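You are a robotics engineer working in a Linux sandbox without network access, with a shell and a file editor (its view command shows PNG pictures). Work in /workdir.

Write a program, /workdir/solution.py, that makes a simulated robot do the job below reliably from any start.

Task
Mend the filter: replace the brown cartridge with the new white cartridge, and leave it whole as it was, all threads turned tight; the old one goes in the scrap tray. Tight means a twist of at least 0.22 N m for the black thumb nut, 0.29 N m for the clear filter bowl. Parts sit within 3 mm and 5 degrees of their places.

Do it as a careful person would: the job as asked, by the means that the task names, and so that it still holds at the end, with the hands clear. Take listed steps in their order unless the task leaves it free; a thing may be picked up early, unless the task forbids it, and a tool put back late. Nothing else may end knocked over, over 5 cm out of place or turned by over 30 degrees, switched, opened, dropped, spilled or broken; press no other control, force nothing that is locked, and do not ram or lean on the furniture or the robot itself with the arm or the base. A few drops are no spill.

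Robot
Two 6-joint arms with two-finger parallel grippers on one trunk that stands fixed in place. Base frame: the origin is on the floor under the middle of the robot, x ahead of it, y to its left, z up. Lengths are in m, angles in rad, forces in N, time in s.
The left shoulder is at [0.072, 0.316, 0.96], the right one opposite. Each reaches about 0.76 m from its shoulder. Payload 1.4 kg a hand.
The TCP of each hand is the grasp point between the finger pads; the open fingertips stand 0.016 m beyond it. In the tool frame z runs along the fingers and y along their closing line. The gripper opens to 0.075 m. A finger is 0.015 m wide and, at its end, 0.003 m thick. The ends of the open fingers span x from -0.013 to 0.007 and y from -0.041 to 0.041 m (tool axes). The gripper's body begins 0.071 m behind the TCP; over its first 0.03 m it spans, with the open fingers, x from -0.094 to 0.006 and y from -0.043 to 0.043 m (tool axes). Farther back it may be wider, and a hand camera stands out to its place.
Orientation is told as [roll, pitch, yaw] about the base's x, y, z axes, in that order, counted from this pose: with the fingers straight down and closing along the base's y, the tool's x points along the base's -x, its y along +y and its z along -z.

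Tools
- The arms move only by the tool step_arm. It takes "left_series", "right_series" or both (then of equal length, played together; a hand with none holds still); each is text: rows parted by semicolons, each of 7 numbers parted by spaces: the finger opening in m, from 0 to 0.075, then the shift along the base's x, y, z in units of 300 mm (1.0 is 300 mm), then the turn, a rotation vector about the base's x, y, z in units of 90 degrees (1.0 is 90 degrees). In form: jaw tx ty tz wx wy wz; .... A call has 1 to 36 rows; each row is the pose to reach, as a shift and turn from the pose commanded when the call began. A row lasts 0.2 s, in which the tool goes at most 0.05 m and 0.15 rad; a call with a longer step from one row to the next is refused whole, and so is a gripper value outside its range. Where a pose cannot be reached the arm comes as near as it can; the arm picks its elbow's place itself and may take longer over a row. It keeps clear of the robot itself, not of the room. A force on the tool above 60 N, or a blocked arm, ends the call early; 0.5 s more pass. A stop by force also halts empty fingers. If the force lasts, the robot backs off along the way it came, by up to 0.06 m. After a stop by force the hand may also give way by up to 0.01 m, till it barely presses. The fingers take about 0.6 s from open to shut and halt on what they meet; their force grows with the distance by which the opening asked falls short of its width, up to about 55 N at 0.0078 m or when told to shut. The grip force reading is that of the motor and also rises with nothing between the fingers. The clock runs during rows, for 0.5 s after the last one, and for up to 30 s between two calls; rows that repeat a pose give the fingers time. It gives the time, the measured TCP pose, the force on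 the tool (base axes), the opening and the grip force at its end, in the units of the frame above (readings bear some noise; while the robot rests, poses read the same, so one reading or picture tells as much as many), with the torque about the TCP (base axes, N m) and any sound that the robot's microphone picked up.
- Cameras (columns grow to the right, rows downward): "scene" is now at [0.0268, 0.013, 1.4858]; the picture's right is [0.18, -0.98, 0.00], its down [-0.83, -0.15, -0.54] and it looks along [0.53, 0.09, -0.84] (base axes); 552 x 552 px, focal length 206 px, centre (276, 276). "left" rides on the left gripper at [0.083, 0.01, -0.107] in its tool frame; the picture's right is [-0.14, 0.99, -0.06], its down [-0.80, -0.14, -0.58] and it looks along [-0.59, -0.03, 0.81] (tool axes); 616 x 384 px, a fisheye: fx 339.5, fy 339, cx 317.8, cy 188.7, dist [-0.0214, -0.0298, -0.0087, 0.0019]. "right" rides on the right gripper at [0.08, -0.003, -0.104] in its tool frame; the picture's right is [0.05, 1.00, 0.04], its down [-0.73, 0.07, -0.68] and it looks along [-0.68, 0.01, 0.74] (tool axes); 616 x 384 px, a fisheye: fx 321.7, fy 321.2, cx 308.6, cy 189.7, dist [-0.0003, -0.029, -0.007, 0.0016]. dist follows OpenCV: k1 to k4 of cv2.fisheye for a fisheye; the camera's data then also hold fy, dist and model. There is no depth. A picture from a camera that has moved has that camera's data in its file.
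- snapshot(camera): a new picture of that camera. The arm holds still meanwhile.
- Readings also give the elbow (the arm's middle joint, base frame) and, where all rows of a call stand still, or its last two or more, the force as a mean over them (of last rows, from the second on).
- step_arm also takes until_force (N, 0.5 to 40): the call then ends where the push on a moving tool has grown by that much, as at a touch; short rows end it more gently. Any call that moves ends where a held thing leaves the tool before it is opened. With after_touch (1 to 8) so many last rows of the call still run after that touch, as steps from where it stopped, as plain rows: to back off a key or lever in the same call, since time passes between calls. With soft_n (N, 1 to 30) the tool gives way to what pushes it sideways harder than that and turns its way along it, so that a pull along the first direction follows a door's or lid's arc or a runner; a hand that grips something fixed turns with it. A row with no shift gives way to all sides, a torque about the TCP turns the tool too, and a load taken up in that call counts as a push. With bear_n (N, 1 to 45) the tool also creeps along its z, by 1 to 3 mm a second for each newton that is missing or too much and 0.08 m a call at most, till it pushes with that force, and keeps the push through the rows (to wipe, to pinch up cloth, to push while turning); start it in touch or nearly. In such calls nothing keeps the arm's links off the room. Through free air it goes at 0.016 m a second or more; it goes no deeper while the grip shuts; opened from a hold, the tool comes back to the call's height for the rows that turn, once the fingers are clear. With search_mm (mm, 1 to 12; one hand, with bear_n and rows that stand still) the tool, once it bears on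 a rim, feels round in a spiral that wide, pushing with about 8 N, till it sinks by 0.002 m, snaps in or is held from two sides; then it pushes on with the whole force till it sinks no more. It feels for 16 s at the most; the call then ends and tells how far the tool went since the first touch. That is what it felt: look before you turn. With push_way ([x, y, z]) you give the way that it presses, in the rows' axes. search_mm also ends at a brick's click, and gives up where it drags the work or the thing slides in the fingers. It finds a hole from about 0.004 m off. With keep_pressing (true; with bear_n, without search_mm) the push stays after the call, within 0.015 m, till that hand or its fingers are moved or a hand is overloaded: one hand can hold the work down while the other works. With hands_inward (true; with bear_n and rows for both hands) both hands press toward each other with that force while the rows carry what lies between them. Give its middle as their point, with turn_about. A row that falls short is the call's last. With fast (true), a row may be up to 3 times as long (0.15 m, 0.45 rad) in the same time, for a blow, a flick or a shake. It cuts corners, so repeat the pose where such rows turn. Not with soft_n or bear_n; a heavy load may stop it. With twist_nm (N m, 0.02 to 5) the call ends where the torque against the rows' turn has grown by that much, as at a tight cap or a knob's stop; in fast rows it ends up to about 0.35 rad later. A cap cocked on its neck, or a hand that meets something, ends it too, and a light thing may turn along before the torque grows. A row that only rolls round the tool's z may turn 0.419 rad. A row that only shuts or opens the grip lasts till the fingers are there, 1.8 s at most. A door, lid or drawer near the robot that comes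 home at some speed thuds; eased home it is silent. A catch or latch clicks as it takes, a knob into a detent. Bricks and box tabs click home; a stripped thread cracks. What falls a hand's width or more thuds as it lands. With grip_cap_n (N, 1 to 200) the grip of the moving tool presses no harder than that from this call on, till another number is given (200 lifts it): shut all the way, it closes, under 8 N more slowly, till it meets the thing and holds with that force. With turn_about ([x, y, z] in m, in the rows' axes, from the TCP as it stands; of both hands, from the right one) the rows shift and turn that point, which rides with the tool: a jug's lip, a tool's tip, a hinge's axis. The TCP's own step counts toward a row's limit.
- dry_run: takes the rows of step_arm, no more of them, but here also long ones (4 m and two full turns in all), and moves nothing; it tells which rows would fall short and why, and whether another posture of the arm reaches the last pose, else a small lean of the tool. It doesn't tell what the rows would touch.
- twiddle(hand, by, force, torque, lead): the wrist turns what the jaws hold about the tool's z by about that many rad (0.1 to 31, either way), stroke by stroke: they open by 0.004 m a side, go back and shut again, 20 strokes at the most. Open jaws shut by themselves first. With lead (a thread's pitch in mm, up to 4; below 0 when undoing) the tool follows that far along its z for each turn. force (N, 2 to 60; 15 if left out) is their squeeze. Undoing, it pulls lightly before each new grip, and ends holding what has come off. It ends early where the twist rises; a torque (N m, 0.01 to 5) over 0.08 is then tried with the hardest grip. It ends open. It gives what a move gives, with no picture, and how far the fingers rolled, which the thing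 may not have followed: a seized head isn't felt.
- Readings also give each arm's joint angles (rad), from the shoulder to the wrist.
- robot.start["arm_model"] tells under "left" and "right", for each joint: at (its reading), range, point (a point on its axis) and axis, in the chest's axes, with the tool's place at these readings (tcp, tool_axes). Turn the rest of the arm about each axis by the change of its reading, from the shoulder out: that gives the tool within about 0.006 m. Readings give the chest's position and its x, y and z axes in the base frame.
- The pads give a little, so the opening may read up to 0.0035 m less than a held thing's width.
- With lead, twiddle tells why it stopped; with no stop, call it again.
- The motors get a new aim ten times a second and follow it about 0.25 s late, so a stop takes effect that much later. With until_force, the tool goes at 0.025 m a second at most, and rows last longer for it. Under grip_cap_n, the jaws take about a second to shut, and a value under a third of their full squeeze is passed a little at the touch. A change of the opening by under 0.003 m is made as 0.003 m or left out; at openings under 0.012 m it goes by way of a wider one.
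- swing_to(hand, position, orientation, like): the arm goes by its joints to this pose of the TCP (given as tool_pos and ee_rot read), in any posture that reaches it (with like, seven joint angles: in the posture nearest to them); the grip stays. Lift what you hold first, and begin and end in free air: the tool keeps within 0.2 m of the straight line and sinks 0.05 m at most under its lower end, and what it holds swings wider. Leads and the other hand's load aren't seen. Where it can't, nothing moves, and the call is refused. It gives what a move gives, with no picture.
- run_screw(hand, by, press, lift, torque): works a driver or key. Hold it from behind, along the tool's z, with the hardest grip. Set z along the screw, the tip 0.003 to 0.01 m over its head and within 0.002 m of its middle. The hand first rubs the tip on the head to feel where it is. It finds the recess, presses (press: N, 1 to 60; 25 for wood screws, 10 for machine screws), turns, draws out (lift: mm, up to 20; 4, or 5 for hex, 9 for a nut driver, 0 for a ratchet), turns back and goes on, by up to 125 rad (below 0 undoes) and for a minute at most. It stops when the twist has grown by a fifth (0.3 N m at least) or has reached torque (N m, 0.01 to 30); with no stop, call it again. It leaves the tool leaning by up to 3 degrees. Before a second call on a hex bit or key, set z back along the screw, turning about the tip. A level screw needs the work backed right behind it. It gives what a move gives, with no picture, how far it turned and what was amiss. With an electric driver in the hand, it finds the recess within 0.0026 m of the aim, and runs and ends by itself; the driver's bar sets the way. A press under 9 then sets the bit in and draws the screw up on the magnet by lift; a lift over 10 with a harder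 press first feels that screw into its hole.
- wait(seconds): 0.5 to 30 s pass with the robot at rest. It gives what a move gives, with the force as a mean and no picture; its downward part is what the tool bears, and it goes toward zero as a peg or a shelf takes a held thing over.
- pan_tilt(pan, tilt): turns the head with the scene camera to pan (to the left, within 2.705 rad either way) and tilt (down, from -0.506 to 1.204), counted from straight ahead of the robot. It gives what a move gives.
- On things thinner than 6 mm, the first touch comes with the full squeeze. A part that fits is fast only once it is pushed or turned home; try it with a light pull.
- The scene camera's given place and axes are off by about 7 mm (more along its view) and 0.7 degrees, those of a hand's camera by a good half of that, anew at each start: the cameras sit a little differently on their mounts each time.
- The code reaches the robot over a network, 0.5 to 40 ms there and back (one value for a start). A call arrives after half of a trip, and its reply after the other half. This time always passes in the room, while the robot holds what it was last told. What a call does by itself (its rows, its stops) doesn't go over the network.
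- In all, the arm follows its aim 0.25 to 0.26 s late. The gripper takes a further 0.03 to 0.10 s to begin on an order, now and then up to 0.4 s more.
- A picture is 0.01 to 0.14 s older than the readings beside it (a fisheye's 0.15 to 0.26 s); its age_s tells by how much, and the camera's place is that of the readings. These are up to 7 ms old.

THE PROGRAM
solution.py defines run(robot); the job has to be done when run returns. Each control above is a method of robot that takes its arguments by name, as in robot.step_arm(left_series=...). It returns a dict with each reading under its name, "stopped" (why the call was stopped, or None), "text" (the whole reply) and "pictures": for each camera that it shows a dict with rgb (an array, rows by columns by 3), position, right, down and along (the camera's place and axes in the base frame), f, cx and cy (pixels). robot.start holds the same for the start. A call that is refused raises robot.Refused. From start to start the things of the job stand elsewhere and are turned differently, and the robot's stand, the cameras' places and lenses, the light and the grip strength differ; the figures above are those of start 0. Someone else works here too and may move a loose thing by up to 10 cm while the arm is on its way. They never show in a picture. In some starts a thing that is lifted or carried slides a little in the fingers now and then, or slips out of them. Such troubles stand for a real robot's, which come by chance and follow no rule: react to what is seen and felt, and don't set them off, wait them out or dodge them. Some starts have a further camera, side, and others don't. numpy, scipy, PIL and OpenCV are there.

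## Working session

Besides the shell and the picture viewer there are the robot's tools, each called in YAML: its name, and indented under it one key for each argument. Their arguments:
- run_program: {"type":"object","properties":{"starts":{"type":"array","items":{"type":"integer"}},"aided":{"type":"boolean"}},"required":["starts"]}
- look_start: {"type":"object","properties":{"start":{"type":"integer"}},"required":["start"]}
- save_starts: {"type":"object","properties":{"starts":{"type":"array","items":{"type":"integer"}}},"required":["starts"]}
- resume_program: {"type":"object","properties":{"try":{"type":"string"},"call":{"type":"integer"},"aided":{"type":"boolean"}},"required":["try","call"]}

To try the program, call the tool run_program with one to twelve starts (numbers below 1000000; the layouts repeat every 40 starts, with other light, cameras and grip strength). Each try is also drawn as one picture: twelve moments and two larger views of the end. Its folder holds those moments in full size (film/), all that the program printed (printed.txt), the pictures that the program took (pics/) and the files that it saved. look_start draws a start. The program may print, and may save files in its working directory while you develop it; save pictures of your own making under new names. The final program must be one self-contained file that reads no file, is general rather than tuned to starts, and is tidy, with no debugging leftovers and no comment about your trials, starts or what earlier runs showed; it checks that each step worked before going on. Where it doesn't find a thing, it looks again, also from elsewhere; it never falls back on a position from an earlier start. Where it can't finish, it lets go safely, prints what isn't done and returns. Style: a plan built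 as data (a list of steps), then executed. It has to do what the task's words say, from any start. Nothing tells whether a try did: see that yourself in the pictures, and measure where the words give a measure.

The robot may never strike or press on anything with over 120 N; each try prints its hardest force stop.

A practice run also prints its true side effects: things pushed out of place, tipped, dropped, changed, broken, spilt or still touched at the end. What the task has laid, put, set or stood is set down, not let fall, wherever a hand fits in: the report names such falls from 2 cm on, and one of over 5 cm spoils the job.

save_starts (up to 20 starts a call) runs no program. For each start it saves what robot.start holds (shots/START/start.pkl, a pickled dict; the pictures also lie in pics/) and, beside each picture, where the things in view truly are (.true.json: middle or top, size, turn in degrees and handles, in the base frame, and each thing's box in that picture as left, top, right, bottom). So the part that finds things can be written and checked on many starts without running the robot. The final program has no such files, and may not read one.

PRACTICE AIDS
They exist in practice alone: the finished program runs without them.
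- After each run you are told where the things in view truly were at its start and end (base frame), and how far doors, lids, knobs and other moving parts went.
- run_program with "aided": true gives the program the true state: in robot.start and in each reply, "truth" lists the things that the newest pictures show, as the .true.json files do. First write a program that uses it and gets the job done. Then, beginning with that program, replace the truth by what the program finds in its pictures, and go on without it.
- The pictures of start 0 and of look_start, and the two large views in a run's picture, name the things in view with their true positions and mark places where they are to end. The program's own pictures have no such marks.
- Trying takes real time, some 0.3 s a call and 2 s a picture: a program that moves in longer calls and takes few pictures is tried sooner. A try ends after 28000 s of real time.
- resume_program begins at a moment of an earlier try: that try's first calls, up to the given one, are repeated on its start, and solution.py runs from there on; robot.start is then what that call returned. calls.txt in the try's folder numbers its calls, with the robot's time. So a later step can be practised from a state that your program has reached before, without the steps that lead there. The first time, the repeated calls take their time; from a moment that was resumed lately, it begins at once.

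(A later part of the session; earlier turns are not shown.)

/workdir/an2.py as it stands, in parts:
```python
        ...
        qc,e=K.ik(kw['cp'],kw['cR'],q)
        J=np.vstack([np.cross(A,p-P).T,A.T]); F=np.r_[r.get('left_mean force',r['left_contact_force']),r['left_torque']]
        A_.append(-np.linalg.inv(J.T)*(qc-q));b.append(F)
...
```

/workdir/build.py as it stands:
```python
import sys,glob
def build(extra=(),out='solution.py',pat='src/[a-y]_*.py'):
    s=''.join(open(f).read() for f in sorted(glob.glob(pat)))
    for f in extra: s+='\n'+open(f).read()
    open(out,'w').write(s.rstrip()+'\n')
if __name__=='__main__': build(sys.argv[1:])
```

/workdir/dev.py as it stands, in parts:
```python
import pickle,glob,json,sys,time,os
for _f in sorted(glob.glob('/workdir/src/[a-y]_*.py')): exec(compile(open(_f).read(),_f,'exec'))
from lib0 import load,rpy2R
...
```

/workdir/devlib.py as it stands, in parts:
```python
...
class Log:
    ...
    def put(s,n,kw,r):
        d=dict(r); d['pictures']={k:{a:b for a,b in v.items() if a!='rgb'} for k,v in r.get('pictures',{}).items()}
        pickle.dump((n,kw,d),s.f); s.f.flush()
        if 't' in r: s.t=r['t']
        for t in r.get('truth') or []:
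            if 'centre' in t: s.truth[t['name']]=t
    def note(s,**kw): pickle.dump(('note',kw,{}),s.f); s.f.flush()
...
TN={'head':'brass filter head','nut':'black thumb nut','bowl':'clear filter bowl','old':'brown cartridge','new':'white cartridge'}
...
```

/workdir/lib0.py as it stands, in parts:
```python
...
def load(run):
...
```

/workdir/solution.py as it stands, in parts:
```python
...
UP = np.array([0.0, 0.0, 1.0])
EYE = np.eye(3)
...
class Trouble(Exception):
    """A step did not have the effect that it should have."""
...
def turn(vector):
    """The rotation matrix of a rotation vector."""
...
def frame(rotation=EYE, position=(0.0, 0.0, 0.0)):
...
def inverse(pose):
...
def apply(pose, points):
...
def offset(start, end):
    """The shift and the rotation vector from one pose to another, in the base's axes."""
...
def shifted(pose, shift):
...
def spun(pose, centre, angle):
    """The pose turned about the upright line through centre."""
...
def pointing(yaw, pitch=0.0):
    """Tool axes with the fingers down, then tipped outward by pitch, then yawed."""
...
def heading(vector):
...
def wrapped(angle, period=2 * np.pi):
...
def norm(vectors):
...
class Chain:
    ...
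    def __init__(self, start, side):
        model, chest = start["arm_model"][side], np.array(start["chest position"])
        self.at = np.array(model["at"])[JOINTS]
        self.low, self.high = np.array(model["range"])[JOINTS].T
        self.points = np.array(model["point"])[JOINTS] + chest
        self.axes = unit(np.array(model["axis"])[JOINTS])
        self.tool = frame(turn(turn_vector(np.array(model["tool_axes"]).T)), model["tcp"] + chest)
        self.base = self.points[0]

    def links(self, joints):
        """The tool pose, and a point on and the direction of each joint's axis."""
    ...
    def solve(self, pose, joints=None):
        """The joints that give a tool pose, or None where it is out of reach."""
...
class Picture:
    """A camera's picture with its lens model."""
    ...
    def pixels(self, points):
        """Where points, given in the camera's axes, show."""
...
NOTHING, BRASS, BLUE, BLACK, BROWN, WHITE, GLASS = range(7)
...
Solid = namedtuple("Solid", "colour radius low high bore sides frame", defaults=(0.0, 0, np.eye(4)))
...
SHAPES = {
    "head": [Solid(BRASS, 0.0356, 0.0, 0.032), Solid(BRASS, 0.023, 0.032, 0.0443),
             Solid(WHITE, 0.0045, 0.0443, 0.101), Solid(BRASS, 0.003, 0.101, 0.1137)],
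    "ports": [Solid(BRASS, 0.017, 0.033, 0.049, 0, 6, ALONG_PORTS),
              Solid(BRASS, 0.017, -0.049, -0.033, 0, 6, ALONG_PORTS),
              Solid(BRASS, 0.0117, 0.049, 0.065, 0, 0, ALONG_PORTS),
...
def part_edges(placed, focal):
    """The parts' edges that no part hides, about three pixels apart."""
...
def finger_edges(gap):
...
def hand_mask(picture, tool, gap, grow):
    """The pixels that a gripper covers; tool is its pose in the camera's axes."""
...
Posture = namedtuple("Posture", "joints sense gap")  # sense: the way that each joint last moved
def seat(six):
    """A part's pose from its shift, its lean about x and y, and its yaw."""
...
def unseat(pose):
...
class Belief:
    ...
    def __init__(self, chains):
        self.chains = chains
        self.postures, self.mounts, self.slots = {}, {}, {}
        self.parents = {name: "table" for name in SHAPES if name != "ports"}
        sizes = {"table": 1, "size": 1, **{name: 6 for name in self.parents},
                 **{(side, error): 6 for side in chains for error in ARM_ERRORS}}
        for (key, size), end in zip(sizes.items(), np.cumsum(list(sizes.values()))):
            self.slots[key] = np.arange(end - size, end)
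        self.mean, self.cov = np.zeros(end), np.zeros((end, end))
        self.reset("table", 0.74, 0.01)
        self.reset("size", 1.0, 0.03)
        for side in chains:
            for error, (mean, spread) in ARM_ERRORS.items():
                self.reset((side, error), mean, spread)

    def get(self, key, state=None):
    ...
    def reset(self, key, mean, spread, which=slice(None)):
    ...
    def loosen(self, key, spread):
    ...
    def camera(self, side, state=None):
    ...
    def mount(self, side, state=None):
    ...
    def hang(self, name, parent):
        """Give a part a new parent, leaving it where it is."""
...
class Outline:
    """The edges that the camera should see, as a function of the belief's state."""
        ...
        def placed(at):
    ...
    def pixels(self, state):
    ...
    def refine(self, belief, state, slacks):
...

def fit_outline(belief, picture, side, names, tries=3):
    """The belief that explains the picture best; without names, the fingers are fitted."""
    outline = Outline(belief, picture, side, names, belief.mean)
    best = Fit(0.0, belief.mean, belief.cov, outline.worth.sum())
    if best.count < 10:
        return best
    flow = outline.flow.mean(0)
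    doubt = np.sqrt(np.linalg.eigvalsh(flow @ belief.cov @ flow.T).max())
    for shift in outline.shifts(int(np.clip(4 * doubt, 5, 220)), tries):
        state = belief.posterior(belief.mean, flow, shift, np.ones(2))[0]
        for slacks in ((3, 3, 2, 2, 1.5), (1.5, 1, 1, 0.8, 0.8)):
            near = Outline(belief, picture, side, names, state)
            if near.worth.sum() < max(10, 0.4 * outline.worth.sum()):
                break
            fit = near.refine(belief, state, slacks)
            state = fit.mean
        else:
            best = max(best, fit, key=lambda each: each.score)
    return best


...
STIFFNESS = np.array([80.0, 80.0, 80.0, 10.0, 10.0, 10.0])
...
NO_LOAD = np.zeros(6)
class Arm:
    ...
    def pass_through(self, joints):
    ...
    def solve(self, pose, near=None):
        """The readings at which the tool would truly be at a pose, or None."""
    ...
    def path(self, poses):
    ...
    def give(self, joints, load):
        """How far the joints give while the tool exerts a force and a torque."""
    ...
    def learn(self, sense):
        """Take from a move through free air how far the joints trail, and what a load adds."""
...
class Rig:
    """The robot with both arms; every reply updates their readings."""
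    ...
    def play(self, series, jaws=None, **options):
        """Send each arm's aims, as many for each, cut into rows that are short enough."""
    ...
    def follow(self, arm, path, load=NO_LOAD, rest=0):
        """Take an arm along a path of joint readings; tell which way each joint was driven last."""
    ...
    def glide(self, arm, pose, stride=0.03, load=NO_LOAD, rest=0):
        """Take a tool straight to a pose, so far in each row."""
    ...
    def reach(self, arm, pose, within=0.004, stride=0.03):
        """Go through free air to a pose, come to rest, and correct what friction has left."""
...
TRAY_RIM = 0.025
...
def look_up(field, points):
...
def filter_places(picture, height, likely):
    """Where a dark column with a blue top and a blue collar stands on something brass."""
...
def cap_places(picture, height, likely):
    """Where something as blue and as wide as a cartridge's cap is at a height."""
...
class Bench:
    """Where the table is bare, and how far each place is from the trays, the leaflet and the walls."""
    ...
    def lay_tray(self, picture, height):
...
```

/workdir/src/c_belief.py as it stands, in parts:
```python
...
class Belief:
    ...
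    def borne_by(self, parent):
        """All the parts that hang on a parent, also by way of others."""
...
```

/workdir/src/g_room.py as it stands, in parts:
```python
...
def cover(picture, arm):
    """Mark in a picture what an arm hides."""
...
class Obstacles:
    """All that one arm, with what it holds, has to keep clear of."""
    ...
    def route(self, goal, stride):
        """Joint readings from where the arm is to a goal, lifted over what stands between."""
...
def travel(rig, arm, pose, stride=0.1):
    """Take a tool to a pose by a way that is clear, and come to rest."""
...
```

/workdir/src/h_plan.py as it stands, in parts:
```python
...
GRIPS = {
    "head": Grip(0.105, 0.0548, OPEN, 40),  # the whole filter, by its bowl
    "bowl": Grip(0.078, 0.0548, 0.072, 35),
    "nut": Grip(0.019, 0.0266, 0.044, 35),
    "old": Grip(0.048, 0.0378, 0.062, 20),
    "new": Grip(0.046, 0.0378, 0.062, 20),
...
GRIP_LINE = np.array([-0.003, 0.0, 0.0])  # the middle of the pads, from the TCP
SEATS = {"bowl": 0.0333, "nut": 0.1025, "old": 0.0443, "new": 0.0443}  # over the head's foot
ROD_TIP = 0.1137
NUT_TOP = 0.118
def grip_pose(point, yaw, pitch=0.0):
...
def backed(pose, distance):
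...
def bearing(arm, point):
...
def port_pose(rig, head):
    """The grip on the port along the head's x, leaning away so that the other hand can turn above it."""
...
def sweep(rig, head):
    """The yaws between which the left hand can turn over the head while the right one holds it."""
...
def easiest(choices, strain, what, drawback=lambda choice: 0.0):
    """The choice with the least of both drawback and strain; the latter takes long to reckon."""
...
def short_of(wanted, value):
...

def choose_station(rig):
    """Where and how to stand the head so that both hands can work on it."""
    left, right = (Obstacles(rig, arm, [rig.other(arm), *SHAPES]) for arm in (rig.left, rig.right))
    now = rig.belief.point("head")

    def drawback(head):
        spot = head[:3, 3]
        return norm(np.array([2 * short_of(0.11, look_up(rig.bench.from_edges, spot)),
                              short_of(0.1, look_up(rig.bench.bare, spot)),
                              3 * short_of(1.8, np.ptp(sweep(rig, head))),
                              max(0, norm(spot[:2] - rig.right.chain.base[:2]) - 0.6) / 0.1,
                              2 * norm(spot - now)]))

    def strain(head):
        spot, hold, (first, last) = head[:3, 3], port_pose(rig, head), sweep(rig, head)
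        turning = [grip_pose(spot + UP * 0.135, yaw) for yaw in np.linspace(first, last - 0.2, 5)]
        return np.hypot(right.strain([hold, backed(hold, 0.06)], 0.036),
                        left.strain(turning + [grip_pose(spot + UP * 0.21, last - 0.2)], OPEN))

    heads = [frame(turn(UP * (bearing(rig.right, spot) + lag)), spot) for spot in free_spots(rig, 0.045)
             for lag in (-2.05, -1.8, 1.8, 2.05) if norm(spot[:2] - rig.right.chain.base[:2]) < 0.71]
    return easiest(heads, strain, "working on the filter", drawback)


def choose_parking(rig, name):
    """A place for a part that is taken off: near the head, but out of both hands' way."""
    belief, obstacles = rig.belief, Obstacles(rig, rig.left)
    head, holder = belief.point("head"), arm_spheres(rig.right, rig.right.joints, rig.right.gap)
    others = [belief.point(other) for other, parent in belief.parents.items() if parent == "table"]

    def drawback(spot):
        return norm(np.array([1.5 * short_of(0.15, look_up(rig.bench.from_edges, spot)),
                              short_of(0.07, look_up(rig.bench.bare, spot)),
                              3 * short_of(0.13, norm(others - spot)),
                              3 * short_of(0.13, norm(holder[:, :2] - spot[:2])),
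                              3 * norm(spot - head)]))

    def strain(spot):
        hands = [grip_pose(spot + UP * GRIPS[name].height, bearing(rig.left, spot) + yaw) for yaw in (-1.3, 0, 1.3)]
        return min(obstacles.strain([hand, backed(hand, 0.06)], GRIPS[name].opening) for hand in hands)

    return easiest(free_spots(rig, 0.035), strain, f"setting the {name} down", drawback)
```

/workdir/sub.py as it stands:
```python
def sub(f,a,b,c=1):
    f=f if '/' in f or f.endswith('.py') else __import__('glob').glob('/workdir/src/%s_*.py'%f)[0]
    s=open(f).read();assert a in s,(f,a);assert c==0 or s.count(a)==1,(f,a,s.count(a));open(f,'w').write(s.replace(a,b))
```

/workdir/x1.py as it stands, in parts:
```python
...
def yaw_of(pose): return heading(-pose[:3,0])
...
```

View /workdir/v/a.png

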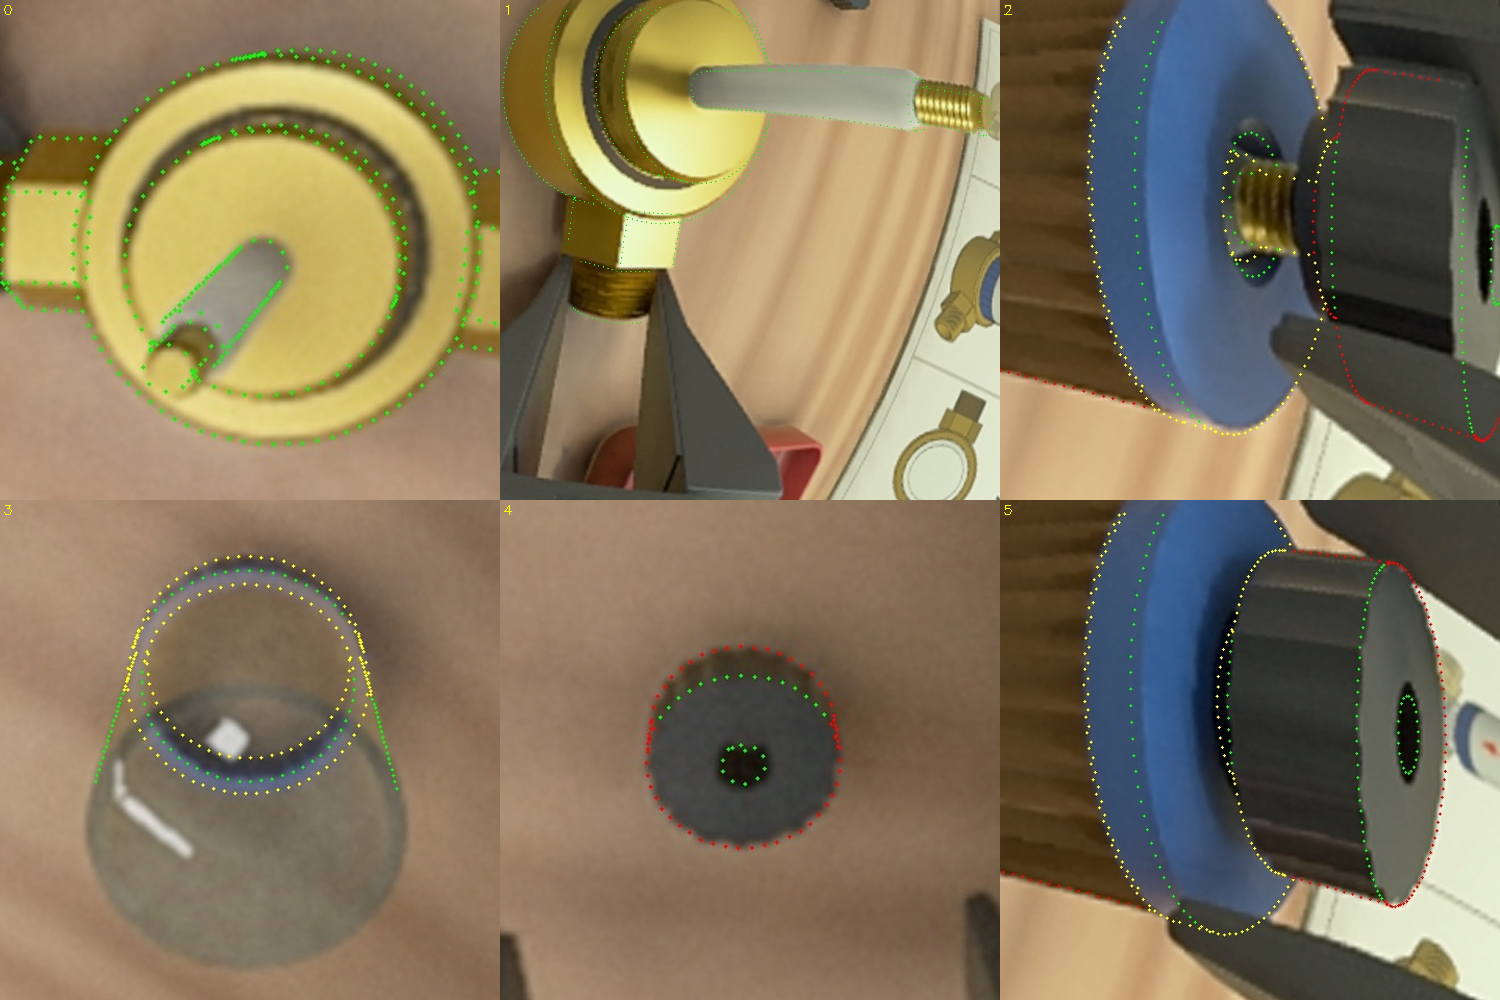

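```bash
cd /workdir && python - <<'E'
from sub import sub
sub('a','from collections import namedtuple\n','from collections import namedtuple\nfrom copy import deepcopy\nfrom functools import lru_cache\n')
sub('b','''    "head": [Solid(BRASS, 0.0356, 0.0, 0.032), Solid(BRASS, 0.023, 0.032, 0.0443),
             Solid(WHITE, 0.0045, 0.0443, 0.101), Solid(BRASS, 0.003, 0.101, 0.1137)],''','''    "head": [Solid(BRASS, 0.0356, 0.0, 0.032), Solid(BLACK, 0.0265, 0.032, 0.0333), Solid(BRASS, 0.023, 0.0333, 0.0443),
             Solid(WHITE, 0.004, 0.0443, 0.101), Solid(BRASS, 0.003, 0.101, 0.1137)],''')
sub('b','Solid(BLACK, 0.0075, 0.0, 0.004), Solid(BLACK, 0.0133, 0.004, 0.0145, 0.003)','Solid(BLACK, 0.009, 0.0, 0.004), Solid(BLACK, 0.0133, 0.004, 0.0145, 0.0035)')
sub('b','''def part_edges(placed, focal):
    """The parts' edges that no part hides, about three pixels apart."""
    found = []
    for owner, (name, pose) in enumerate(placed.items()):
        eye''','''def part_edges(names, placed, focal):
    """Those edges of some parts that no part hides, about three pixels apart."""
    found = []
    for owner, name in enumerate(names):
        pose = placed[name]
        eye''')
sub('d','''        def placed(at):
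            if not names:
                return inverse(belief.mount(side, at))[None]
            back, size = inverse(belief.camera(side, at)), frame(EYE * belief.get("size", at))
            return np.array([back @ belief.pose(name, at) @ size for name in names])
''','''        def placed(at, which=names):
            if not which:
                return inverse(belief.mount(side, at))[None]
            back, size = inverse(belief.camera(side, at)), frame(EYE * belief.get("size", at))
            return np.array([back @ belief.pose(name, at) @ size for name in which])
''')
sub('d','''        parts = dict(zip(names, poses))
        edges = part_edges(parts, picture.focal[0]) if names else finger_edges(gap)''','''        parts = dict(zip(SHAPES, placed(state, SHAPES)))
        edges = part_edges(names, parts, picture.focal[0]) if names else finger_edges(gap)''')
sub('d','hidden = hand_mask(picture, inverse(belief.mount(side, state)), gap, 3)','hidden = hand_mask(picture, inverse(belief.mount(side, state)), gap, 3) | (picture.covered > 0)')
sub('c','''    def moved(self, side''','''    def adopt(self, fit):
        self.mean, self.cov = fit.mean.copy(), fit.cov.copy()

    def moved(self, side''')
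sub('e','''        self.aim, self.jaw = self.joints, self.gap
''','''        self.aim, self.jaw = self.joints, self.gap
        self.burden, self.pictures = NO_LOAD, 0
''')
sub('e','self.give(joints, load))','self.give(joints, load + self.burden))')
sub('e','''NO_LOAD = np.zeros(6)
''','''NO_LOAD = np.zeros(6)
PULL = np.r_[UP, 0, 0, 0]  # a load of one newton upward
''')
sub('e','''        return np.round((aims[-1] - path[-1] - arm.bias) / arm.trail)''','''        return np.round((aims[-1] - path[-1] - arm.bias - arm.give(path[-1], load + arm.burden)) / arm.trail)''')
sub('e','''for side in ("left", "right"))

    def other''','''for side in ("left", "right"))
        self.reply = robot.start
        self.bench = self.home = self.station = None

    def other''')
sub('e','''    def set_jaw(''','''    def relax(self, arm, load=NO_LOAD):
        """Have an arm that touches something exert no more than a load."""
        self.follow(arm, [arm.joints], load)

    def set_jaw(''')
sub('g','''                  (look_up(self.bench.from_leaflet''','''                  (look_up(self.bench.from_mat, spheres), height - MAT_TOP),
                  (look_up(self.bench.from_leaflet''')
sub('g','''def travel(rig, arm, pose, stride=0.1):
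    """Take a tool to a pose by a way that is clear, and come to rest."""
    goal = arm.solve(pose)
    if goal is None:
        raise Trouble(f"the {arm.side} hand cannot reach {np.round(pose[:3, 3], 3)}")
    arm.learn(rig.follow(arm, Obstacles(rig, arm).route(goal, stride), rest=3))
''','''def travel(rig, arm, pose):
    """Take a tool to a pose by a way that is clear, and come to rest."""
    goal = arm.solve(pose)
    if goal is None:
        raise Trouble(f"the {arm.side} hand cannot reach {np.round(pose[:3, 3], 3)}")
    arm.learn(rig.follow(arm, Obstacles(rig, arm).route(goal), rest=3))


def park(rig, arm):
    if np.abs(arm.joints - PARKED).max() > 0.1:
        rig.follow(arm, Obstacles(rig, arm).route(PARKED))
''')
sub('g','def route(self, goal, stride):','def route(self, goal):')
sub('g','''        arm = self.arm
        needed''','''        arm, stride = self.arm, 0.07 if self.held else 0.12
        needed''')
sub('g','STRAIGHT_ELBOW = 0.38\n','STRAIGHT_ELBOW = 0.38\nPARKED = np.array([0.0, -0.7, 1.7, 0.57, 1.57, 0.0])  # high up, out of the scene camera\'s view of the table\n')
sub('h','''                              3 * short_of(0.13, norm(others - spot)),
                              3 * short_of(0.13, norm(holder[:, :2] - spot[:2])),
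''','''                              3 * short_of(0.12, norm(others - spot)),
                              3 * short_of(0.12, norm(holder[:, :2] - spot[:2])),
                              2 * max(0, np.cos(heading(head - spot) - bearing(rig.right, head)) - 0.2),
''')
E
cat >> src/h_plan.py <<'E'
def over_head(belief, name, foot):
    return name != "head" and norm((foot - belief.point("head"))[:2]) < 0.02


def lift_needed(belief, name, foot):
    """How far a part with its foot at a point has to rise before it can go sideways."""
    if over_head(belief, name, foot):
        return belief.point("head", NUT_TOP if name == "bowl" else ROD_TIP)[2] + 0.012 - foot[2]
    return 0.018


def choose_grip(rig, arm, name, goal):
    """The yaw and pitch at which to take a part so that it can be brought to a goal as well."""
    belief, grip = rig.belief, GRIPS[name]
    ends = [belief.pose(name), goal]

    @lru_cache(None)
    def strain_at(end, yaw, pitch):
        foot = ends[end][:3, 3]
        whole = "head" if over_head(belief, name, foot) else name
        hand = grip_pose(foot + UP * grip.height, bearing(arm, foot) + yaw, pitch)
        poses = [hand, backed(hand, 0.05), shifted(hand, UP * lift_needed(belief, name, foot))]
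        return Obstacles(rig, arm, [name, whole, *belief.borne_by(whole)]).strain(poses, grip.opening)

    def strain(choice):
        yaw, pitch = choice
        start, end = (heading(pose[:3, 0]) - bearing(arm, pose[:3, 3]) for pose in ends)
        later = [yaw + wrapped(end - start)] if name == "head" else YAWS
        return np.hypot(strain_at(0, yaw, pitch), min(strain_at(1, each, pitch) for each in later))

    choices = [(yaw, pitch) for yaw in YAWS for pitch in np.arange(0, 1.0, 0.15)]
    yaw, pitch = easiest(choices, strain, f"taking the {TITLES[name]}", lambda choice: 1.5 * choice[1])
    return bearing(arm, belief.point(name)) + yaw, pitch


def carrying(arm, name, pose, yaw=None):
    """The tool pose that brings a held part to a pose, or to the same turned so that the hand has a yaw."""
    tool = pose @ inverse(arm.belief.pose(name)) @ arm.pose
    return tool if yaw is None else spun(tool, pose[:3, 3], yaw - yaw_of(tool))


def choose_yaw(rig, arm, name, goal):
    """The hand's yaw for bringing a held part to a goal; only for the head is it not free."""
    belief, foot = rig.belief, goal[:3, 3]
    if name == "head":
        return None
    obstacles = Obstacles(rig, arm, ["head", *belief.borne_by("head")] if over_head(belief, name, foot) else [])

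    def strain(yaw):
        hand = carrying(arm, name, goal, yaw)
        return obstacles.strain([shifted(hand, UP * (lift_needed(belief, name, foot) + 0.01)), backed(hand, 0.05)],
                                GRIPS[name].opening)

    return easiest(bearing(arm, foot) + YAWS, strain, f"placing the {TITLES[name]}",
                   lambda yaw: 0.1 * abs(yaw - yaw_of(arm.pose)))


E
python - <<'E'
from sub import sub
sub('h','NUT_TOP = 0.118\n','NUT_TOP = 0.118\nYAWS = np.linspace(-1.8, 1.8, 13)  # of a hand, from its arm\'s bearing\n')
sub('h','f"setting the {name} down"','f"setting the {TITLES[name]} down"')
sub('a','''def level(angle)''','''def yaw_of(tool):
    return heading(np.cross(tool[:3, 1], UP))


def level(angle)''')
sub('b','''
# The outline of a finger''','''TITLES = {"head": "filter", "old": "brown cartridge", "new": "white cartridge", "nut": "thumb nut", "bowl": "bowl"}

# The outline of a finger''')
E
cat > src/i_look.py <<'E'
# --------------------------------------------------------------------------
# Looking
# --------------------------------------------------------------------------

SURE, PLAUSIBLE = 0.5, 0.33  # the share of a part's edges that a picture has to bear out

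# Spreads of a part's pose: shift, lean and yaw.
ROUGHLY = np.array([0.02, 0.02, 0.0, 0.0, 0.0, 0.15])
NUDGED = np.array([0.003, 0.003, 0.0, 0.0, 0.0, 0.03])
GRIPPED = np.array([0.001, 0.002, 0.001, 0.012, 0.012, 0.03])

# Views of a part: the hand's yaw from its arm's bearing, its pitch and its distance.
SEARCH_VIEWS = [(0.0, 0.3, 0.19), (0.8, 0.3, 0.24), (-0.8, 0.3, 0.24)]
STUDY_VIEWS = [(0.8, 0.2, 0.15), (-0.8, 0.2, 0.15), (0.0, 0.7, 0.13)]


def take_picture(rig, arm):
    belief = rig.belief
    picture = Picture(rig.robot.snapshot(camera=arm.side)["pictures"][arm.side])
    arm.pictures += 1
    if arm.pictures <= 2:
        belief.adopt(fit_outline(belief, picture, arm.side, []))
    picture.pose = belief.camera(arm.side)
    cover(picture, rig.other(arm))
    return picture


def take_overview(rig):
    picture = Picture(rig.robot.snapshot(camera="scene")["pictures"]["scene"])
    cover(picture, rig.left)
    cover(picture, rig.right)
    return picture


def recognise(belief, picture, side, name):
    """Fit a part with all that it bears; where it is not as expected, allow that it has strayed."""
    names = [name, *belief.borne_by(name)]
    fit = fit_outline(belief, picture, side, names)
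    if fit.score < SURE:
        doubting = deepcopy(belief)
        doubting.loosen(name, 4 * (NUDGED if belief.parents[name] == "table" else GRIPPED))
        strayed = fit_outline(doubting, picture, side, names)
        fit = strayed if strayed.score > fit.score + 0.08 else fit
    if fit.score > PLAUSIBLE:
        belief.adopt(fit)
    return fit.score > PLAUSIBLE


def look(rig, arm, *names):
    """Take a picture and tell whether it shows these parts about where they should be."""
    picture = take_picture(rig, arm)
    return all([recognise(rig.belief, picture, arm.side, name) for name in names])


def check(rig, arm, *names):
    if not look(rig, arm, *names):
        raise Trouble(f"the {' or the '.join(TITLES[name] for name in names)} is not where it should be")


def face(rig, arm, point, view):
    """Bring a hand's camera to a view of a point, or as near to that view as there is room for."""
    obstacles, (yaw, pitch, distance) = Obstacles(rig, arm), view

    def pose(change):
        axes = pointing(bearing(arm, point) + yaw + change[0], pitch + change[1])
        return frame(axes, point - axes @ [-0.02, 0, distance])

    changes = [(more_yaw, more_pitch) for more_yaw in YAWS for more_pitch in np.arange(-0.6, 0.7, 0.15)]
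    travel(rig, arm, pose(easiest(changes, lambda change: 2 * obstacles.strain([pose(change)], arm.gap),
                                  "looking", lambda change: np.hypot(*change))))


def middle(belief, name):
    return belief.point(name, SHAPES[name][-1].high / 2)


def with_ports(belief, picture, side):
    """The best fit of the whole filter over all the ways that its ports may point."""
    def turned(angle):
        trial = deepcopy(belief)
        trial.reset("head", belief.get("head")[5] + angle, 0.1, [5])
        return trial

    def score(trial):
        return Outline(trial, picture, side, ["ports"], trial.mean).refine(trial, trial.mean, (3, 2, 1.5, 1)).score

    best = max(map(turned, np.radians(np.arange(-90, 90, 10))), key=score)
    return fit_outline(best, picture, side, ["head", *belief.borne_by("head")])


def search(belief, picture, side, name, places):
    """The best fit of a part that stands near one of some places."""
    best = None
    for place in places:
        trial = deepcopy(belief)
        trial.reset(name, place, ROUGHLY[:2], [0, 1])
        fit = fit_outline(trial, picture, side, [name, *(each for each in belief.borne_by(name) if each != "ports")])
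        best = fit if best is None or fit.score > best.score else best
        if best.score > SURE:
            break
    if name == "head" and best.score > PLAUSIBLE:
        trial.adopt(best)
        return with_ports(trial, picture, side)
    return best


def find(rig, arm, name):
    """Look for a part on the table, from several sides and all around where it was."""
    belief = rig.belief
    around = [0.07 * level(angle)[:2] for angle in np.arange(6) * np.pi / 3]
    places = belief.get(name)[:2] + np.array([(0, 0), *around])
    for view in SEARCH_VIEWS:
        face(rig, arm, middle(belief, name), view)
        fit = search(belief, take_picture(rig, arm), arm.side, name, places)
        if fit.score > (SURE + PLAUSIBLE) / 2:
            belief.adopt(fit)
            return
    raise Trouble(f"the {TITLES[name]} is not to be found")


def study(rig, arm, name):
    """See a part from several sides, which shows how the arm's readings are off."""
    find(rig, arm, name)
    for view in STUDY_VIEWS:
        face(rig, arm, middle(rig.belief, name), view)
        check(rig, arm, name)


E
cat > src/j_carry.py <<'E'
# --------------------------------------------------------------------------
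# Picking up and setting down
# --------------------------------------------------------------------------

FILTER_WEIGHT = 6.0


def holds(arm, name):
    return abs(arm.gap - GRIPS[name].width * arm.belief.size) < 0.004 and arm.jaw < arm.gap - 0.0005


def gripped(rig, arm, name):
    """Note that a part is now between the fingers."""
    if not holds(arm, name):
        raise Trouble(f"the {TITLES[name]} is not between the fingers")
    rig.belief.hang(name, arm.side)
    rig.belief.loosen(name, GRIPPED)


def check_grip(rig, arm, name, *others):
    """See how a part sits in the fingers by now."""
    if not holds(arm, name):
        raise Trouble(f"the {TITLES[name]} has slipped out")
    rig.belief.loosen(name, GRIPPED)
    check(rig, arm, name, *others)


def straddle(rig, arm, name, yaw, pitch=0.0):
    """Bring the open fingers around a part."""
    belief, grip = rig.belief, GRIPS[name]
    whole = "head" if belief.parents[name] == "head" else name

    def hand():
        return grip_pose(belief.point(name, grip.height), yaw, pitch)

    planned = hand()
    arm.jaw = grip.opening
    travel(rig, arm, backed(planned, 0.055))
    check(rig, arm, whole)
    if norm(offset(planned, hand())[:3]) > 0.004:
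        rig.reach(arm, backed(hand(), 0.05))
        check(rig, arm, whole)
    rig.reach(arm, hand(), 0.002, 0.015)
    check(rig, arm, whole)
    if norm(offset(arm.pose, hand())[:3]) > 0.002:
        rig.reach(arm, hand(), 0.0015)


def take(rig, arm, name, goal):
    """Have a part in the hand and free of what it sat on, in a grip that will do at the goal."""
    belief = rig.belief
    if belief.parents[name] != arm.side:
        straddle(rig, arm, name, *choose_grip(rig, arm, name, goal))
        rig.set_jaw(arm, 0.0, GRIPS[name].force)
        gripped(rig, arm, name)
        arm.burden = PULL * FILTER_WEIGHT * (name == "head")
    lift = lift_needed(belief, name, belief.point(name))
    if lift > 0:
        rig.reach(arm, shifted(arm.pose, UP * lift), stride=0.012)
    check_grip(rig, arm, name)


def bring_over(rig, arm, name, goal, height):
    """Carry a part to a height over its goal, and tell the hand's yaw."""
    yaw = choose_yaw(rig, arm, name, goal)
    travel(rig, arm, carrying(arm, name, shifted(goal, UP * height), yaw))
    check_grip(rig, arm, name)
    return yaw


def lower(rig, arm, name, goal, yaw):
    """Lower a part towards its goal till something bears it, and tell how far over the goal that is."""
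    for depth in (0.005, 0.01, 0.015, 0.02):
        rig.glide(arm, carrying(arm, name, shifted(goal, -UP * depth), yaw), 0.006, rest=2)
        height = rig.belief.point(name)[2] - goal[2, 3]
        if height + depth > 0.003:
            return height
    raise Trouble(f"nothing bears the {TITLES[name]}")


def release(rig, arm, opening):
    """Open the fingers and draw them back."""
    arm.burden = NO_LOAD
    rig.relax(arm)
    pose = arm.pose
    rig.set_jaw(arm, opening)
    rig.glide(arm, backed(pose, 0.05), 0.015, rest=3)


def set_down(rig, arm, name, goal, yaw):
    """Stand a part that hovers over its goal on it."""
    belief = rig.belief
    rig.reach(arm, carrying(arm, name, shifted(goal, UP * 0.008), yaw), stride=0.015)
    if lower(rig, arm, name, goal, yaw) > 0.012:
        raise Trouble(f"something lies where the {TITLES[name]} is to stand")
    belief.hang(name, "table")
    belief.reset(name, [goal[2, 3] - belief.table, 0, 0], [0.002 * (name != "head"), 0, 0], [2, 3, 4])
    belief.loosen(name, NUDGED)
    release(rig, arm, GRIPS[name].opening)
    check(rig, arm, name)


def shift_part(rig, arm, name, goal):
    take(rig, arm, name, goal)
    goal = shifted(goal, UP * (rig.belief.table - goal[2, 3]))
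    set_down(rig, arm, name, goal, bring_over(rig, arm, name, goal, 0.018))


def on_head(belief, height):
    return frame(EYE, belief.point("head", height))


def centre_over_head(rig, arm, name, height, yaw, within):
    """Hold a part at a height on the head's axis, as both hands' cameras see it."""
    belief = rig.belief
    for _ in range(4):
        rig.reach(arm, carrying(arm, name, on_head(belief, height), yaw), within, 0.012)
        check(rig, arm, "head", name)
        look(rig, rig.other(arm), "head", name)
        if norm((belief.point(name) - belief.point("head"))[:2]) < 1.3 * within:
            return
    raise Trouble(f"the {TITLES[name]} does not come over the middle of the head")


E
cat > src/k_screw.py <<'E'
# --------------------------------------------------------------------------
# Turning threads: the left hand turns, the right one holds the head
# --------------------------------------------------------------------------

# length: from tight to free; squeeze: how far the fingers are told inside the part while it only has to run
Thread = namedtuple("Thread", "pitch length squeeze torque")
THREADS = {"nut": Thread(0.00125, 0.0078, 0.0013, 0.48), "bowl": Thread(0.003, 0.009, 0.0009, 0.58)}
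SEATED = 0.2  # a twist in N m that a running thread does not give


def arc(point, first, last, rise=0.0, step=0.3):
    """Poses of the hand that turn it about the upright line through a point."""
    shares = np.linspace(0, 1, int(abs(last - first) / step) + 2)[1:]
    return [grip_pose(point + UP * rise * share, first + (last - first) * share) for share in shares]


def twist(rig):
    """The clockwise torque of the left hand, by its wrist's give and by the motors, whichever is less."""
    arm = rig.left
    clockwise = -arm.chain.links(arm.joints)[2][5, 2]
    by_give = clockwise * STIFFNESS[5] * (arm.aim - arm.joints)[5] - STIFFNESS[5] * arm.trail[5]
    return min(by_give, rig.reply["left_torque"][2] - 0.08)


def stroke(rig, name, first, last, jaw, rise, pull, step=0.3):
    """Open, swing to one yaw, close and turn to another; tell how far the hand has risen in the turn."""
    arm, point = rig.left, rig.belief.point(name, GRIPS[name].height)
    back = arm.path(arc(point, yaw_of(arm.pose), first))
    swing = [arm.aim] + arm.aims(back)
    for joints in back:
        arm.pass_through(joints)
    turning = arm.aims(arm.path(arc(point, first, last, rise, step)), PULL * pull)
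    aims = swing + swing[-1:] * 3 + turning + turning[-1:] * 2
    jaws = [GRIPS[name].opening] * (len(swing) + 1) + [jaw] * (len(turning) + 4)
    rig.play({arm: aims}, {arm: jaws}, fast=True, grip_cap_n=200)
    return arm.pose[2, 3] - point[2]


def thread_height(belief, name):
    """How far a part is over its seat."""
    return belief.get(name)[2] - SEATS[name]


def note_turn(belief, name, angle):
    travel_along = THREADS[name].pitch * angle / (2 * np.pi)
    height = np.clip(thread_height(belief, name) + travel_along, -0.001, THREADS[name].length + 0.002)
    belief.mean[belief.slots[name][2]] = SEATS[name] + height
    belief.loosen(name, [0, 0, travel_along, 0, 0, 0])
    belief.loosen("head", NUDGED / 3)


def comes_off(rig, name):
    """Try whether the gripped part follows the hand up."""
    arm, start = rig.left, rig.left.pose
    rig.glide(arm, shifted(start, UP * 0.008), 0.004, rest=2)
    if arm.pose[2, 3] > start[2, 3] + 0.004:
        return True
    rig.glide(arm, grip_pose(rig.belief.point(name, GRIPS[name].height), yaw_of(start)), 0.004)
    return False


def unscrew(rig, name):
    """Turn a part back, pulling lightly, till it is free in the hand."""
    belief, arm, thread = rig.belief, rig.left, THREADS[name]
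    if belief.parents[name] != "head":
        return
    first, last = sweep(rig, belief.pose("head"))
    straddle(rig, arm, name, first)
    jaw = GRIPS[name].width * belief.size - 0.005
    for count in range(int(3.5 * np.pi * thread.length / thread.pitch / (last - first))):
        if count == 0:
            rise = stroke(rig, name, first, last, 0.0, 0.003, 3.0, 0.08)
        else:
            rise = stroke(rig, name, first, last, jaw, 0.003, 3.0)
        note_turn(belief, name, last - first)
        if rise > 0.0045 and comes_off(rig, name):
            belief.put(name, "left", [-GRIP_LINE[0], 0, -GRIPS[name].height * belief.size, 0, 0, 0], 2 * GRIPPED)
            check_grip(rig, arm, name)
            return
        if count % 4 == 0:
            belief.loosen("head", NUDGED)
            check(rig, arm, "head")
    raise Trouble(f"the {TITLES[name]} does not come off")


def start_thread(rig, name):
    """Set a part squarely on its thread and give it a first turn."""
    belief, arm, thread = rig.belief, rig.left, THREADS[name]
    last, first = sweep(rig, belief.pose("head"))
    top = SEATS[name] + thread.length
    take(rig, arm, name, on_head(belief, top))
    clear = lift_needed(belief, name, belief.point("head")) / belief.size
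    travel(rig, arm, carrying(arm, name, on_head(belief, clear), first - 0.2))
    check_grip(rig, arm, name, "head")
    if name == "bowl":
        centre_over_head(rig, arm, name, clear - 0.005, first - 0.2, 0.002)
    centre_over_head(rig, arm, name, top + 0.008, first, 0.0008)
    rig.glide(arm, carrying(arm, name, on_head(belief, top - 0.001), first), 0.003, -3 * PULL, rest=2)
    start, axis = arm.pose, belief.point("head")
    turning = [spun(start, axis, angle) for angle in np.linspace(0, last - first, 15)[1:]]
    rig.follow(arm, arm.path(turning), -4 * PULL, rest=3)
    belief.loosen("head", NUDGED / 3)
    check_grip(rig, arm, name, "head")
    look(rig, rig.right, "head", name)
    height = (belief.point(name) - belief.point("head"))[2] / belief.size
    if height > top + 0.0012:
        raise Trouble(f"the {TITLES[name]} has not sunk onto its thread")
    belief.put(name, "head", [0, 0, height, 0, 0, 0], [0, 0, 0.001, 0, 0, 0])


def run_down(rig, name):
    """Turn a part down to its seat, in a grip so light that it slips there."""
    belief, arm, thread = rig.belief, rig.left, THREADS[name]
    last, first = sweep(rig, belief.pose("head"))
    jaw = arm.gap - thread.squeeze
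    for count in range(int(2.5 * np.pi * thread.length / thread.pitch / (first - last))):
        stroke(rig, name, first, last, jaw, thread.pitch * (last - first) / (2 * np.pi), -1.5 * (count < 3))
        note_turn(belief, name, last - first)
        seated = twist(rig) > SEATED
        if seated or count % 4 == 3:
            belief.loosen("head", NUDGED * seated)
            check(rig, arm, "head")
        if seated:
            return


def tighten(rig, name):
    """Turn a part on in the hardest grip, little by little, till its twist is well over what is asked."""
    belief, arm, thread = rig.belief, rig.left, THREADS[name]
    last, first = sweep(rig, belief.pose("head"))
    for _ in range(6):
        yaw = first - 0.05
        stroke(rig, name, first, yaw, 0.0, 0.0, 0.0)
        point, firm = belief.point(name, GRIPS[name].height), 0
        while yaw > last and firm < 2:
            step = 0.2 if twist(rig) < SEATED else 0.05
            rig.follow(arm, arm.path(arc(point, yaw, yaw - step, step=0.11)), rest=2)
            yaw, firm = yaw - step, firm + 1 if twist(rig) > thread.torque else 0
        rig.relax(arm)
        note_turn(belief, name, yaw - first)
        belief.loosen("head", NUDGED)
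        if firm == 2:
            return
        check(rig, arm, "head")
    raise Trouble(f"the {TITLES[name]} does not get tight")


E
cat > src/l_steps.py <<'E'
# --------------------------------------------------------------------------
# The steps of the job
# --------------------------------------------------------------------------

def survey(rig):
    belief = rig.belief
    rig.play({arm: list(np.linspace(arm.joints, PARKED, 15)[1:]) for arm in (rig.left, rig.right)})
    rig.call("pan_tilt", pan=0.0, tilt=1.05)
    rig.call("wait", seconds=0.5)
    picture = take_overview(rig)
    rig.bench = Bench(picture, belief.table)
    caps = cap_places(picture, belief.table + 0.067, rig.bench.from_mat < 0.1)
    if not caps:
        raise Trouble("the white cartridge is not to be seen")
    belief.put("new", "table", [*caps[0], MAT_TOP, 0, 0, 0], ROUGHLY + [0, 0, 0.003, 0, 0, 0])
    belief.put("head", "table", [*rig.bench.filter_places[0], 0, 0, 0, 0], ROUGHLY)
    belief.put("old", "head", [0, 0, SEATS["old"], 0, 0, 0], [0.0005, 0.0005, 0, 0, 0, 0])
    for name in THREADS:
        belief.put(name, "head", [0, 0, SEATS[name] + 0.0005, 0, 0, 0], [0, 0, 0.001, 0, 0, 0])


def bring_filter(rig):
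    belief = rig.belief
    if belief.parents["head"] == "table":
        study(rig, rig.left, "head")
    if rig.station is None:
        rig.station = choose_station(rig)
        wanted = heading(rig.station[:3, 0])
        belief.mean[belief.slots["head"][5]] = wanted + wrapped(belief.get("head")[5] - wanted, np.pi)
        rig.home = belief.pose("head")
    shift_part(rig, rig.left, "head", rig.station)
    study(rig, rig.left, "head")


def hold_head(rig):
    belief, arm = rig.belief, rig.right

    def hand(distance):
        return backed(port_pose(rig, belief.pose("head")), distance)

    park(rig, rig.left)
    if arm.pictures < 4:
        study(rig, arm, "head")
    travel(rig, arm, hand(0.08))
    check(rig, arm, "head")
    arm.jaw = 0.036
    rig.reach(arm, hand(0.03), 0.003, 0.015)
    check(rig, arm, "head")
    rig.reach(arm, hand(0.025), 0.0015)
    rig.glide(arm, hand(0.0), 0.006, rest=3)
    rig.set_jaw(arm, 0.0)
    rig.relax(arm)
    belief.loosen("head", NUDGED)
    if not 0.02 < arm.gap / belief.size < 0.028:
        raise Trouble("the port is not between the fingers")
    check(rig, arm, "head")


def let_go_of_head(rig):
    arm = rig.right
    release(rig, arm, 0.036)
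    rig.belief.loosen("head", NUDGED)
    look(rig, arm, "head")
    rig.glide(arm, backed(arm.pose, 0.03))


def set_aside(rig, name):
    shift_part(rig, rig.left, name, frame(EYE, choose_parking(rig, name)))


def clear_hands(rig):
    for arm in (rig.left, rig.right):
        if arm.jaw == 0:
            let_go_of_head(rig)
        park(rig, arm)


def scrap_cartridge(rig):
    belief, arm = rig.belief, rig.left

    def goal():
        return frame(EYE, [*rig.bench.tray, belief.table + TRAY_FLOOR])

    rig.bench.lay_tray(take_overview(rig), belief.table)
    take(rig, arm, "old", goal())
    yaw = bring_over(rig, arm, "old", goal(), TRAY_RIM + 0.015)
    set_down(rig, arm, "old", goal(), yaw)
    park(rig, arm)


def fit_cartridge(rig):
    belief, arm = rig.belief, rig.right
    if belief.parents["new"] == "table":
        find(rig, arm, "new")
    take(rig, arm, "new", on_head(belief, SEATS["new"]))
    seat_pose = on_head(belief, SEATS["new"])
    yaw = bring_over(rig, arm, "new", seat_pose, lift_needed(belief, "new", seat_pose[:3, 3]) + 0.005)
    face(rig, rig.left, belief.point("head", 0.1), (-0.3, 0.7, 0.17))
    centre_over_head(rig, arm, "new", ROD_TIP + 0.008, yaw, 0.0012)
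    rig.glide(arm, carrying(arm, "new", on_head(belief, ROD_TIP - 0.008), yaw), 0.004, rest=2)
    if belief.point("new")[2] > belief.point("head", ROD_TIP - 0.003)[2]:
        raise Trouble("the white cartridge has missed the rod")
    if lower(rig, arm, "new", on_head(belief, SEATS["new"]), yaw) > 0.006:
        raise Trouble("the white cartridge sticks on the rod")
    belief.put("new", "head", [0, 0, SEATS["new"], 0, 0, 0], [0.0015, 0.0015, 0, 0, 0, 0])
    belief.loosen("head", NUDGED / 3)
    release(rig, arm, GRIPS["new"].opening)
    check(rig, arm, "head")
    check(rig, rig.left, "head")


def screw_on(rig, name):
    start_thread(rig, name)
    run_down(rig, name)
    tighten(rig, name)
    release(rig, rig.left, GRIPS[name].opening)
    check(rig, rig.left, "head")
    look(rig, rig.right, "head")


def return_filter(rig):
    shift_part(rig, rig.left, "head", rig.home)


Step = namedtuple("Step", "title action arguments", defaults=((),))

PLAN = [
    Step("look over the table", survey),
    Step("stand the filter where both hands reach it", bring_filter),
    Step("hold the filter's head", hold_head),
    Step("unscrew the bowl", unscrew, ("bowl",)),
    Step("set the bowl aside", set_aside, ("bowl",)),
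    Step("unscrew the thumb nut", unscrew, ("nut",)),
    Step("set the thumb nut aside", set_aside, ("nut",)),
    Step("let go of the head", clear_hands),
    Step("put the brown cartridge in the scrap tray", scrap_cartridge),
    Step("put the white cartridge on the rod", fit_cartridge),
    Step("hold the head again", hold_head),
    Step("screw the thumb nut on tight", screw_on, ("nut",)),
    Step("screw the bowl on tight", screw_on, ("bowl",)),
    Step("let go of the mended filter", clear_hands),
    Step("stand the filter back in its place", return_filter),
    Step("take the hands away", clear_hands),
]


E
cat > src/z_run.py <<'E'
def run(robot):
    rig = Rig(robot)
    for step in PLAN:
        step.action(rig, *step.arguments)
E
cat > trace.py <<'E'
# dev instrumentation
import base64,zlib
RIG=None
def dump_belief(B):
    d={k:v for k,v in vars(B).items() if k!='chains'};d['postures']={k:tuple(v) for k,v in d['postures'].items()};return deepcopy(d)
def save(rig,name,step):
    g={k:v for k,v in vars(rig).items() if k not in('robot','belief','left','right','reply','bench')}
    pickle.dump((rig.robot.n,dump_belief(rig.belief),[{k:v for k,v in vars(a).items() if k not in('belief','chain')} for a in (rig.left,rig.right)],g,rig.start0,step,None if rig.bench is None else {k:(v.astype('float16') if getattr(v,'ndim',0)==2 and v.dtype!=bool else v) for k,v in vars(rig.bench).items()}),open(name+'.pkl','wb'))
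def newrig(robot):
    st=robot.start
    rig=Rig(robot);rig.start0=dict({k:v for k,v in st.items() if k not in('truth','text')},pictures={k:dict(v,rgb=np.zeros((4,4,3))) for k,v in st['pictures'].items()});return rig
def restore(robot,blob):
    n,d,A,g,st,step,b=pickle.loads(zlib.decompress(base64.b64decode(blob)));now=robot.start;robot.start=st;rig=newrig(robot);robot.n=n
    d['postures']={k:Posture(*v) for k,v in d['postures'].items()};vars(rig.belief).update(d);vars(rig).update(g)
    for a,v in zip((rig.left,rig.right),A): vars(a).update(v)
    if b: rig.bench=Bench.__new__(Bench);vars(rig.bench).update({k:(v.astype('float32') if getattr(v,'dtype',0)==np.float16 else v) for k,v in b.items()})
    return rig,step
def P(*a): print('#%d t%.0f'%(RIG.robot.n,getattr(RIG.robot,'t',0)),*a)
def mm(v): return np.array2string(np.asarray(v)*1000,precision=1,floatmode='fixed').replace('  ',' ').replace('  ',' ')
def tru(names):
    T=RIG.robot.truth
    return ' | '.join(f"{k} {T[TN[k]]['centre']} y{T[TN[k]]['yaw']:.0f} t{T[TN[k]]['tilt']}" for k in names if TN.get(k) in T)
def overlay(B,pic,side,names,tag):
    o=Outline(B,pic,side,names,B.mean);u=o.pixels(o.state);k=2
    if not hasattr(pic,'im'): pic.im=cv2.resize((255*(pic.rgb[...,::-1]/255)**.75).astype('uint8'),None,fx=k,fy=k,interpolation=cv2.INTER_CUBIC);pic.row=0
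    for p,kd in zip(u,o.kinds): cv2.circle(pic.im,(int(p[0]*k+k/2),int(p[1]*k+k/2)),1,[(0,255,0),(0,255,255),(0,0,255)][kd],-1)
    pic.row+=1;cv2.putText(pic.im,tag,(5,30+30*pic.row),0,1,(0,255,255),2);cv2.imwrite('fit%04d.jpg'%RIG.robot.n,pic.im)
def wrap(name):
    def deco(f):
        g=globals()[name];globals()[name]=lambda *a,**k:f(g,*a,**k)
    return deco
SC=[]
@wrap('fit_outline')
def _(g,*a,**k):
    f=g(*a,**k);SC.append('%.2f/%d'%(f.score,f.count));return f
@wrap('recognise')
def _(g,B,pic,side,name):
    RIG.robot.note(kind='look',n=RIG.robot.n,side=side,name=name,belief=dump_belief(B));SC.clear()
    rel=lambda:apply(inverse(B.tool(side)),middle(B,name));r0=rel()
    ok=g(B,pic,side,name);names=[name,*B.borne_by(name)]
    P('  look',side[0],name,*SC,'' if ok else 'FAIL',mm(rel()-r0),*['%s%s'%(n,mm(B.get(n)[2:3] if n in THREADS else B.get(n)[:2])) for n in names[1:] if n!='ports'],
      *(['hand',mm(B.get(name)[:5]),'head',mm(unseat(inverse(frame(EYE,B.point('head')))@B.pose(name))[:5])] if B.parents[name] in B.chains else []),'||',tru([n for n in names if n!='old' or len(names)==1]))
    overlay(B,pic,side,names,name+' '+' '.join(SC));return ok
@wrap('search')
def _(g,B,pic,side,name,*a):
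    RIG.robot.note(kind='search',n=RIG.robot.n,side=side,name=name,belief=dump_belief(B));SC.clear()
    f=g(B,pic,side,name,*a);T=deepcopy(B);T.adopt(f)
    P('  search',side[0],name,*SC,T.get(name),'||',tru([name]));overlay(T,pic,side,[name,*B.borne_by(name)],'search %s %.2f'%(name,f.score));return f
@wrap('stroke')
def _(g,rig,name,first,last,jaw,*a):
    R0=rig.right.pose;r=g(rig,name,first,last,jaw,*a);L=rig.left
    P('  stroke %s %.2f>%.2f jaw %.1f gap %.1f rise %.1f lag6 %.0f Tz %.2f'%(name,first,last,jaw*1e3,L.gap*1e3,r*1e3,(L.aim-L.joints)[5]*1e3,rig.reply['left_torque'][2]),'gf',rig.reply['left_gripper_force'],'off',mm((apply(L.pose,GRIP_LINE)-rig.belief.point('head'))[:2]),'R',mm(offset(R0,rig.right.pose)),mm([rig.right.gap]));return r
LT=[0]
@wrap('twist')
def _(g,rig):
    r=g(rig);L=rig.left
    if LT[0]!=rig.robot.n and r>.15: P('  twist %.2f lag6 %.0f Tz %.2f yaw %.3f Ryaw %.3f'%(r,(L.aim-L.joints)[5]*1e3,rig.reply['left_torque'][2],yaw_of(L.pose),yaw_of(rig.right.pose)))
    LT[0]=rig.robot.n;return r
def loud(n):
    @wrap(n)
    def _(g,*a,**k):
        r=g(*a,**k);P(' ',n,*[x for x in a if isinstance(x,str)],'->',unseat(r) if np.shape(r)==(4,4) else np.round(r,4) if r is not None and not isinstance(r,bool) else r);return r
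for n in('choose_station','choose_parking','choose_grip','choose_yaw','lower','comes_off'): loud(n)
_call=Rig.call
def call(self,control,**k):
    r=_call(self,control,**k)
    x=[l for l in r['text'].split('\n') if l.split(':')[0].split('_')[0] not in('t','left','right','chest position','chest axes','head pan, tilt') and 'joints allow' not in l]
    if x or r['stopped']: P('  TEXT',r['stopped'],x)
    return r
Rig.call=call
def main(robot):
    global RIG
    rig,first=restore(robot,BLOB) if 'BLOB' in globals() else (newrig(robot),0)
    RIG=rig;t0=time.time()
    for i,step in list(enumerate(PLAN))[first:globals().get('LAST',99)]:
        save(rig,'s%d'%i,i);P('STEP',i,step.title,'real %.0f cpu %.0f'%(time.time()-t0,time.process_time()),'size %.3f table %.4f'%(rig.belief.size,rig.belief.table))
        if 'attempt' in globals():
            if not attempt(rig,step): P('GAVE UP');give_up(rig,PLAN[i:]);return
        else: step.action(rig,*step.arguments)
    save(rig,'s%d'%(i+1),i+1);P('DONE',tru(TN))
E
echo "LAST=5" > e5.py; python build.py devlib.py trace.py e5.py; python -m pyflakes solution.py 2>&1 | head; python - <<'E'
from dev import *
print([r['text'] for n,k,r in load('runs/020_start0') if n=='step_arm'][0][650:])
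E
```

```text
python3.13: No module named pyflakes
t_elbow: [-0.09, -0.3019, 1.1621]
left joints allow a turn about the tool's z of: [1.92, -1.92]
right joints allow a turn about the tool's z of: [1.92, -1.92]
chest position: [0.0001, 0.0001, 0.9599]
chest axes: [[1.0, 0.0, 0.0], [0.0, 1.0, 0.0], [0.0, 0.0, 1.0]]
head pan, tilt: [0.176, 1.002]
```

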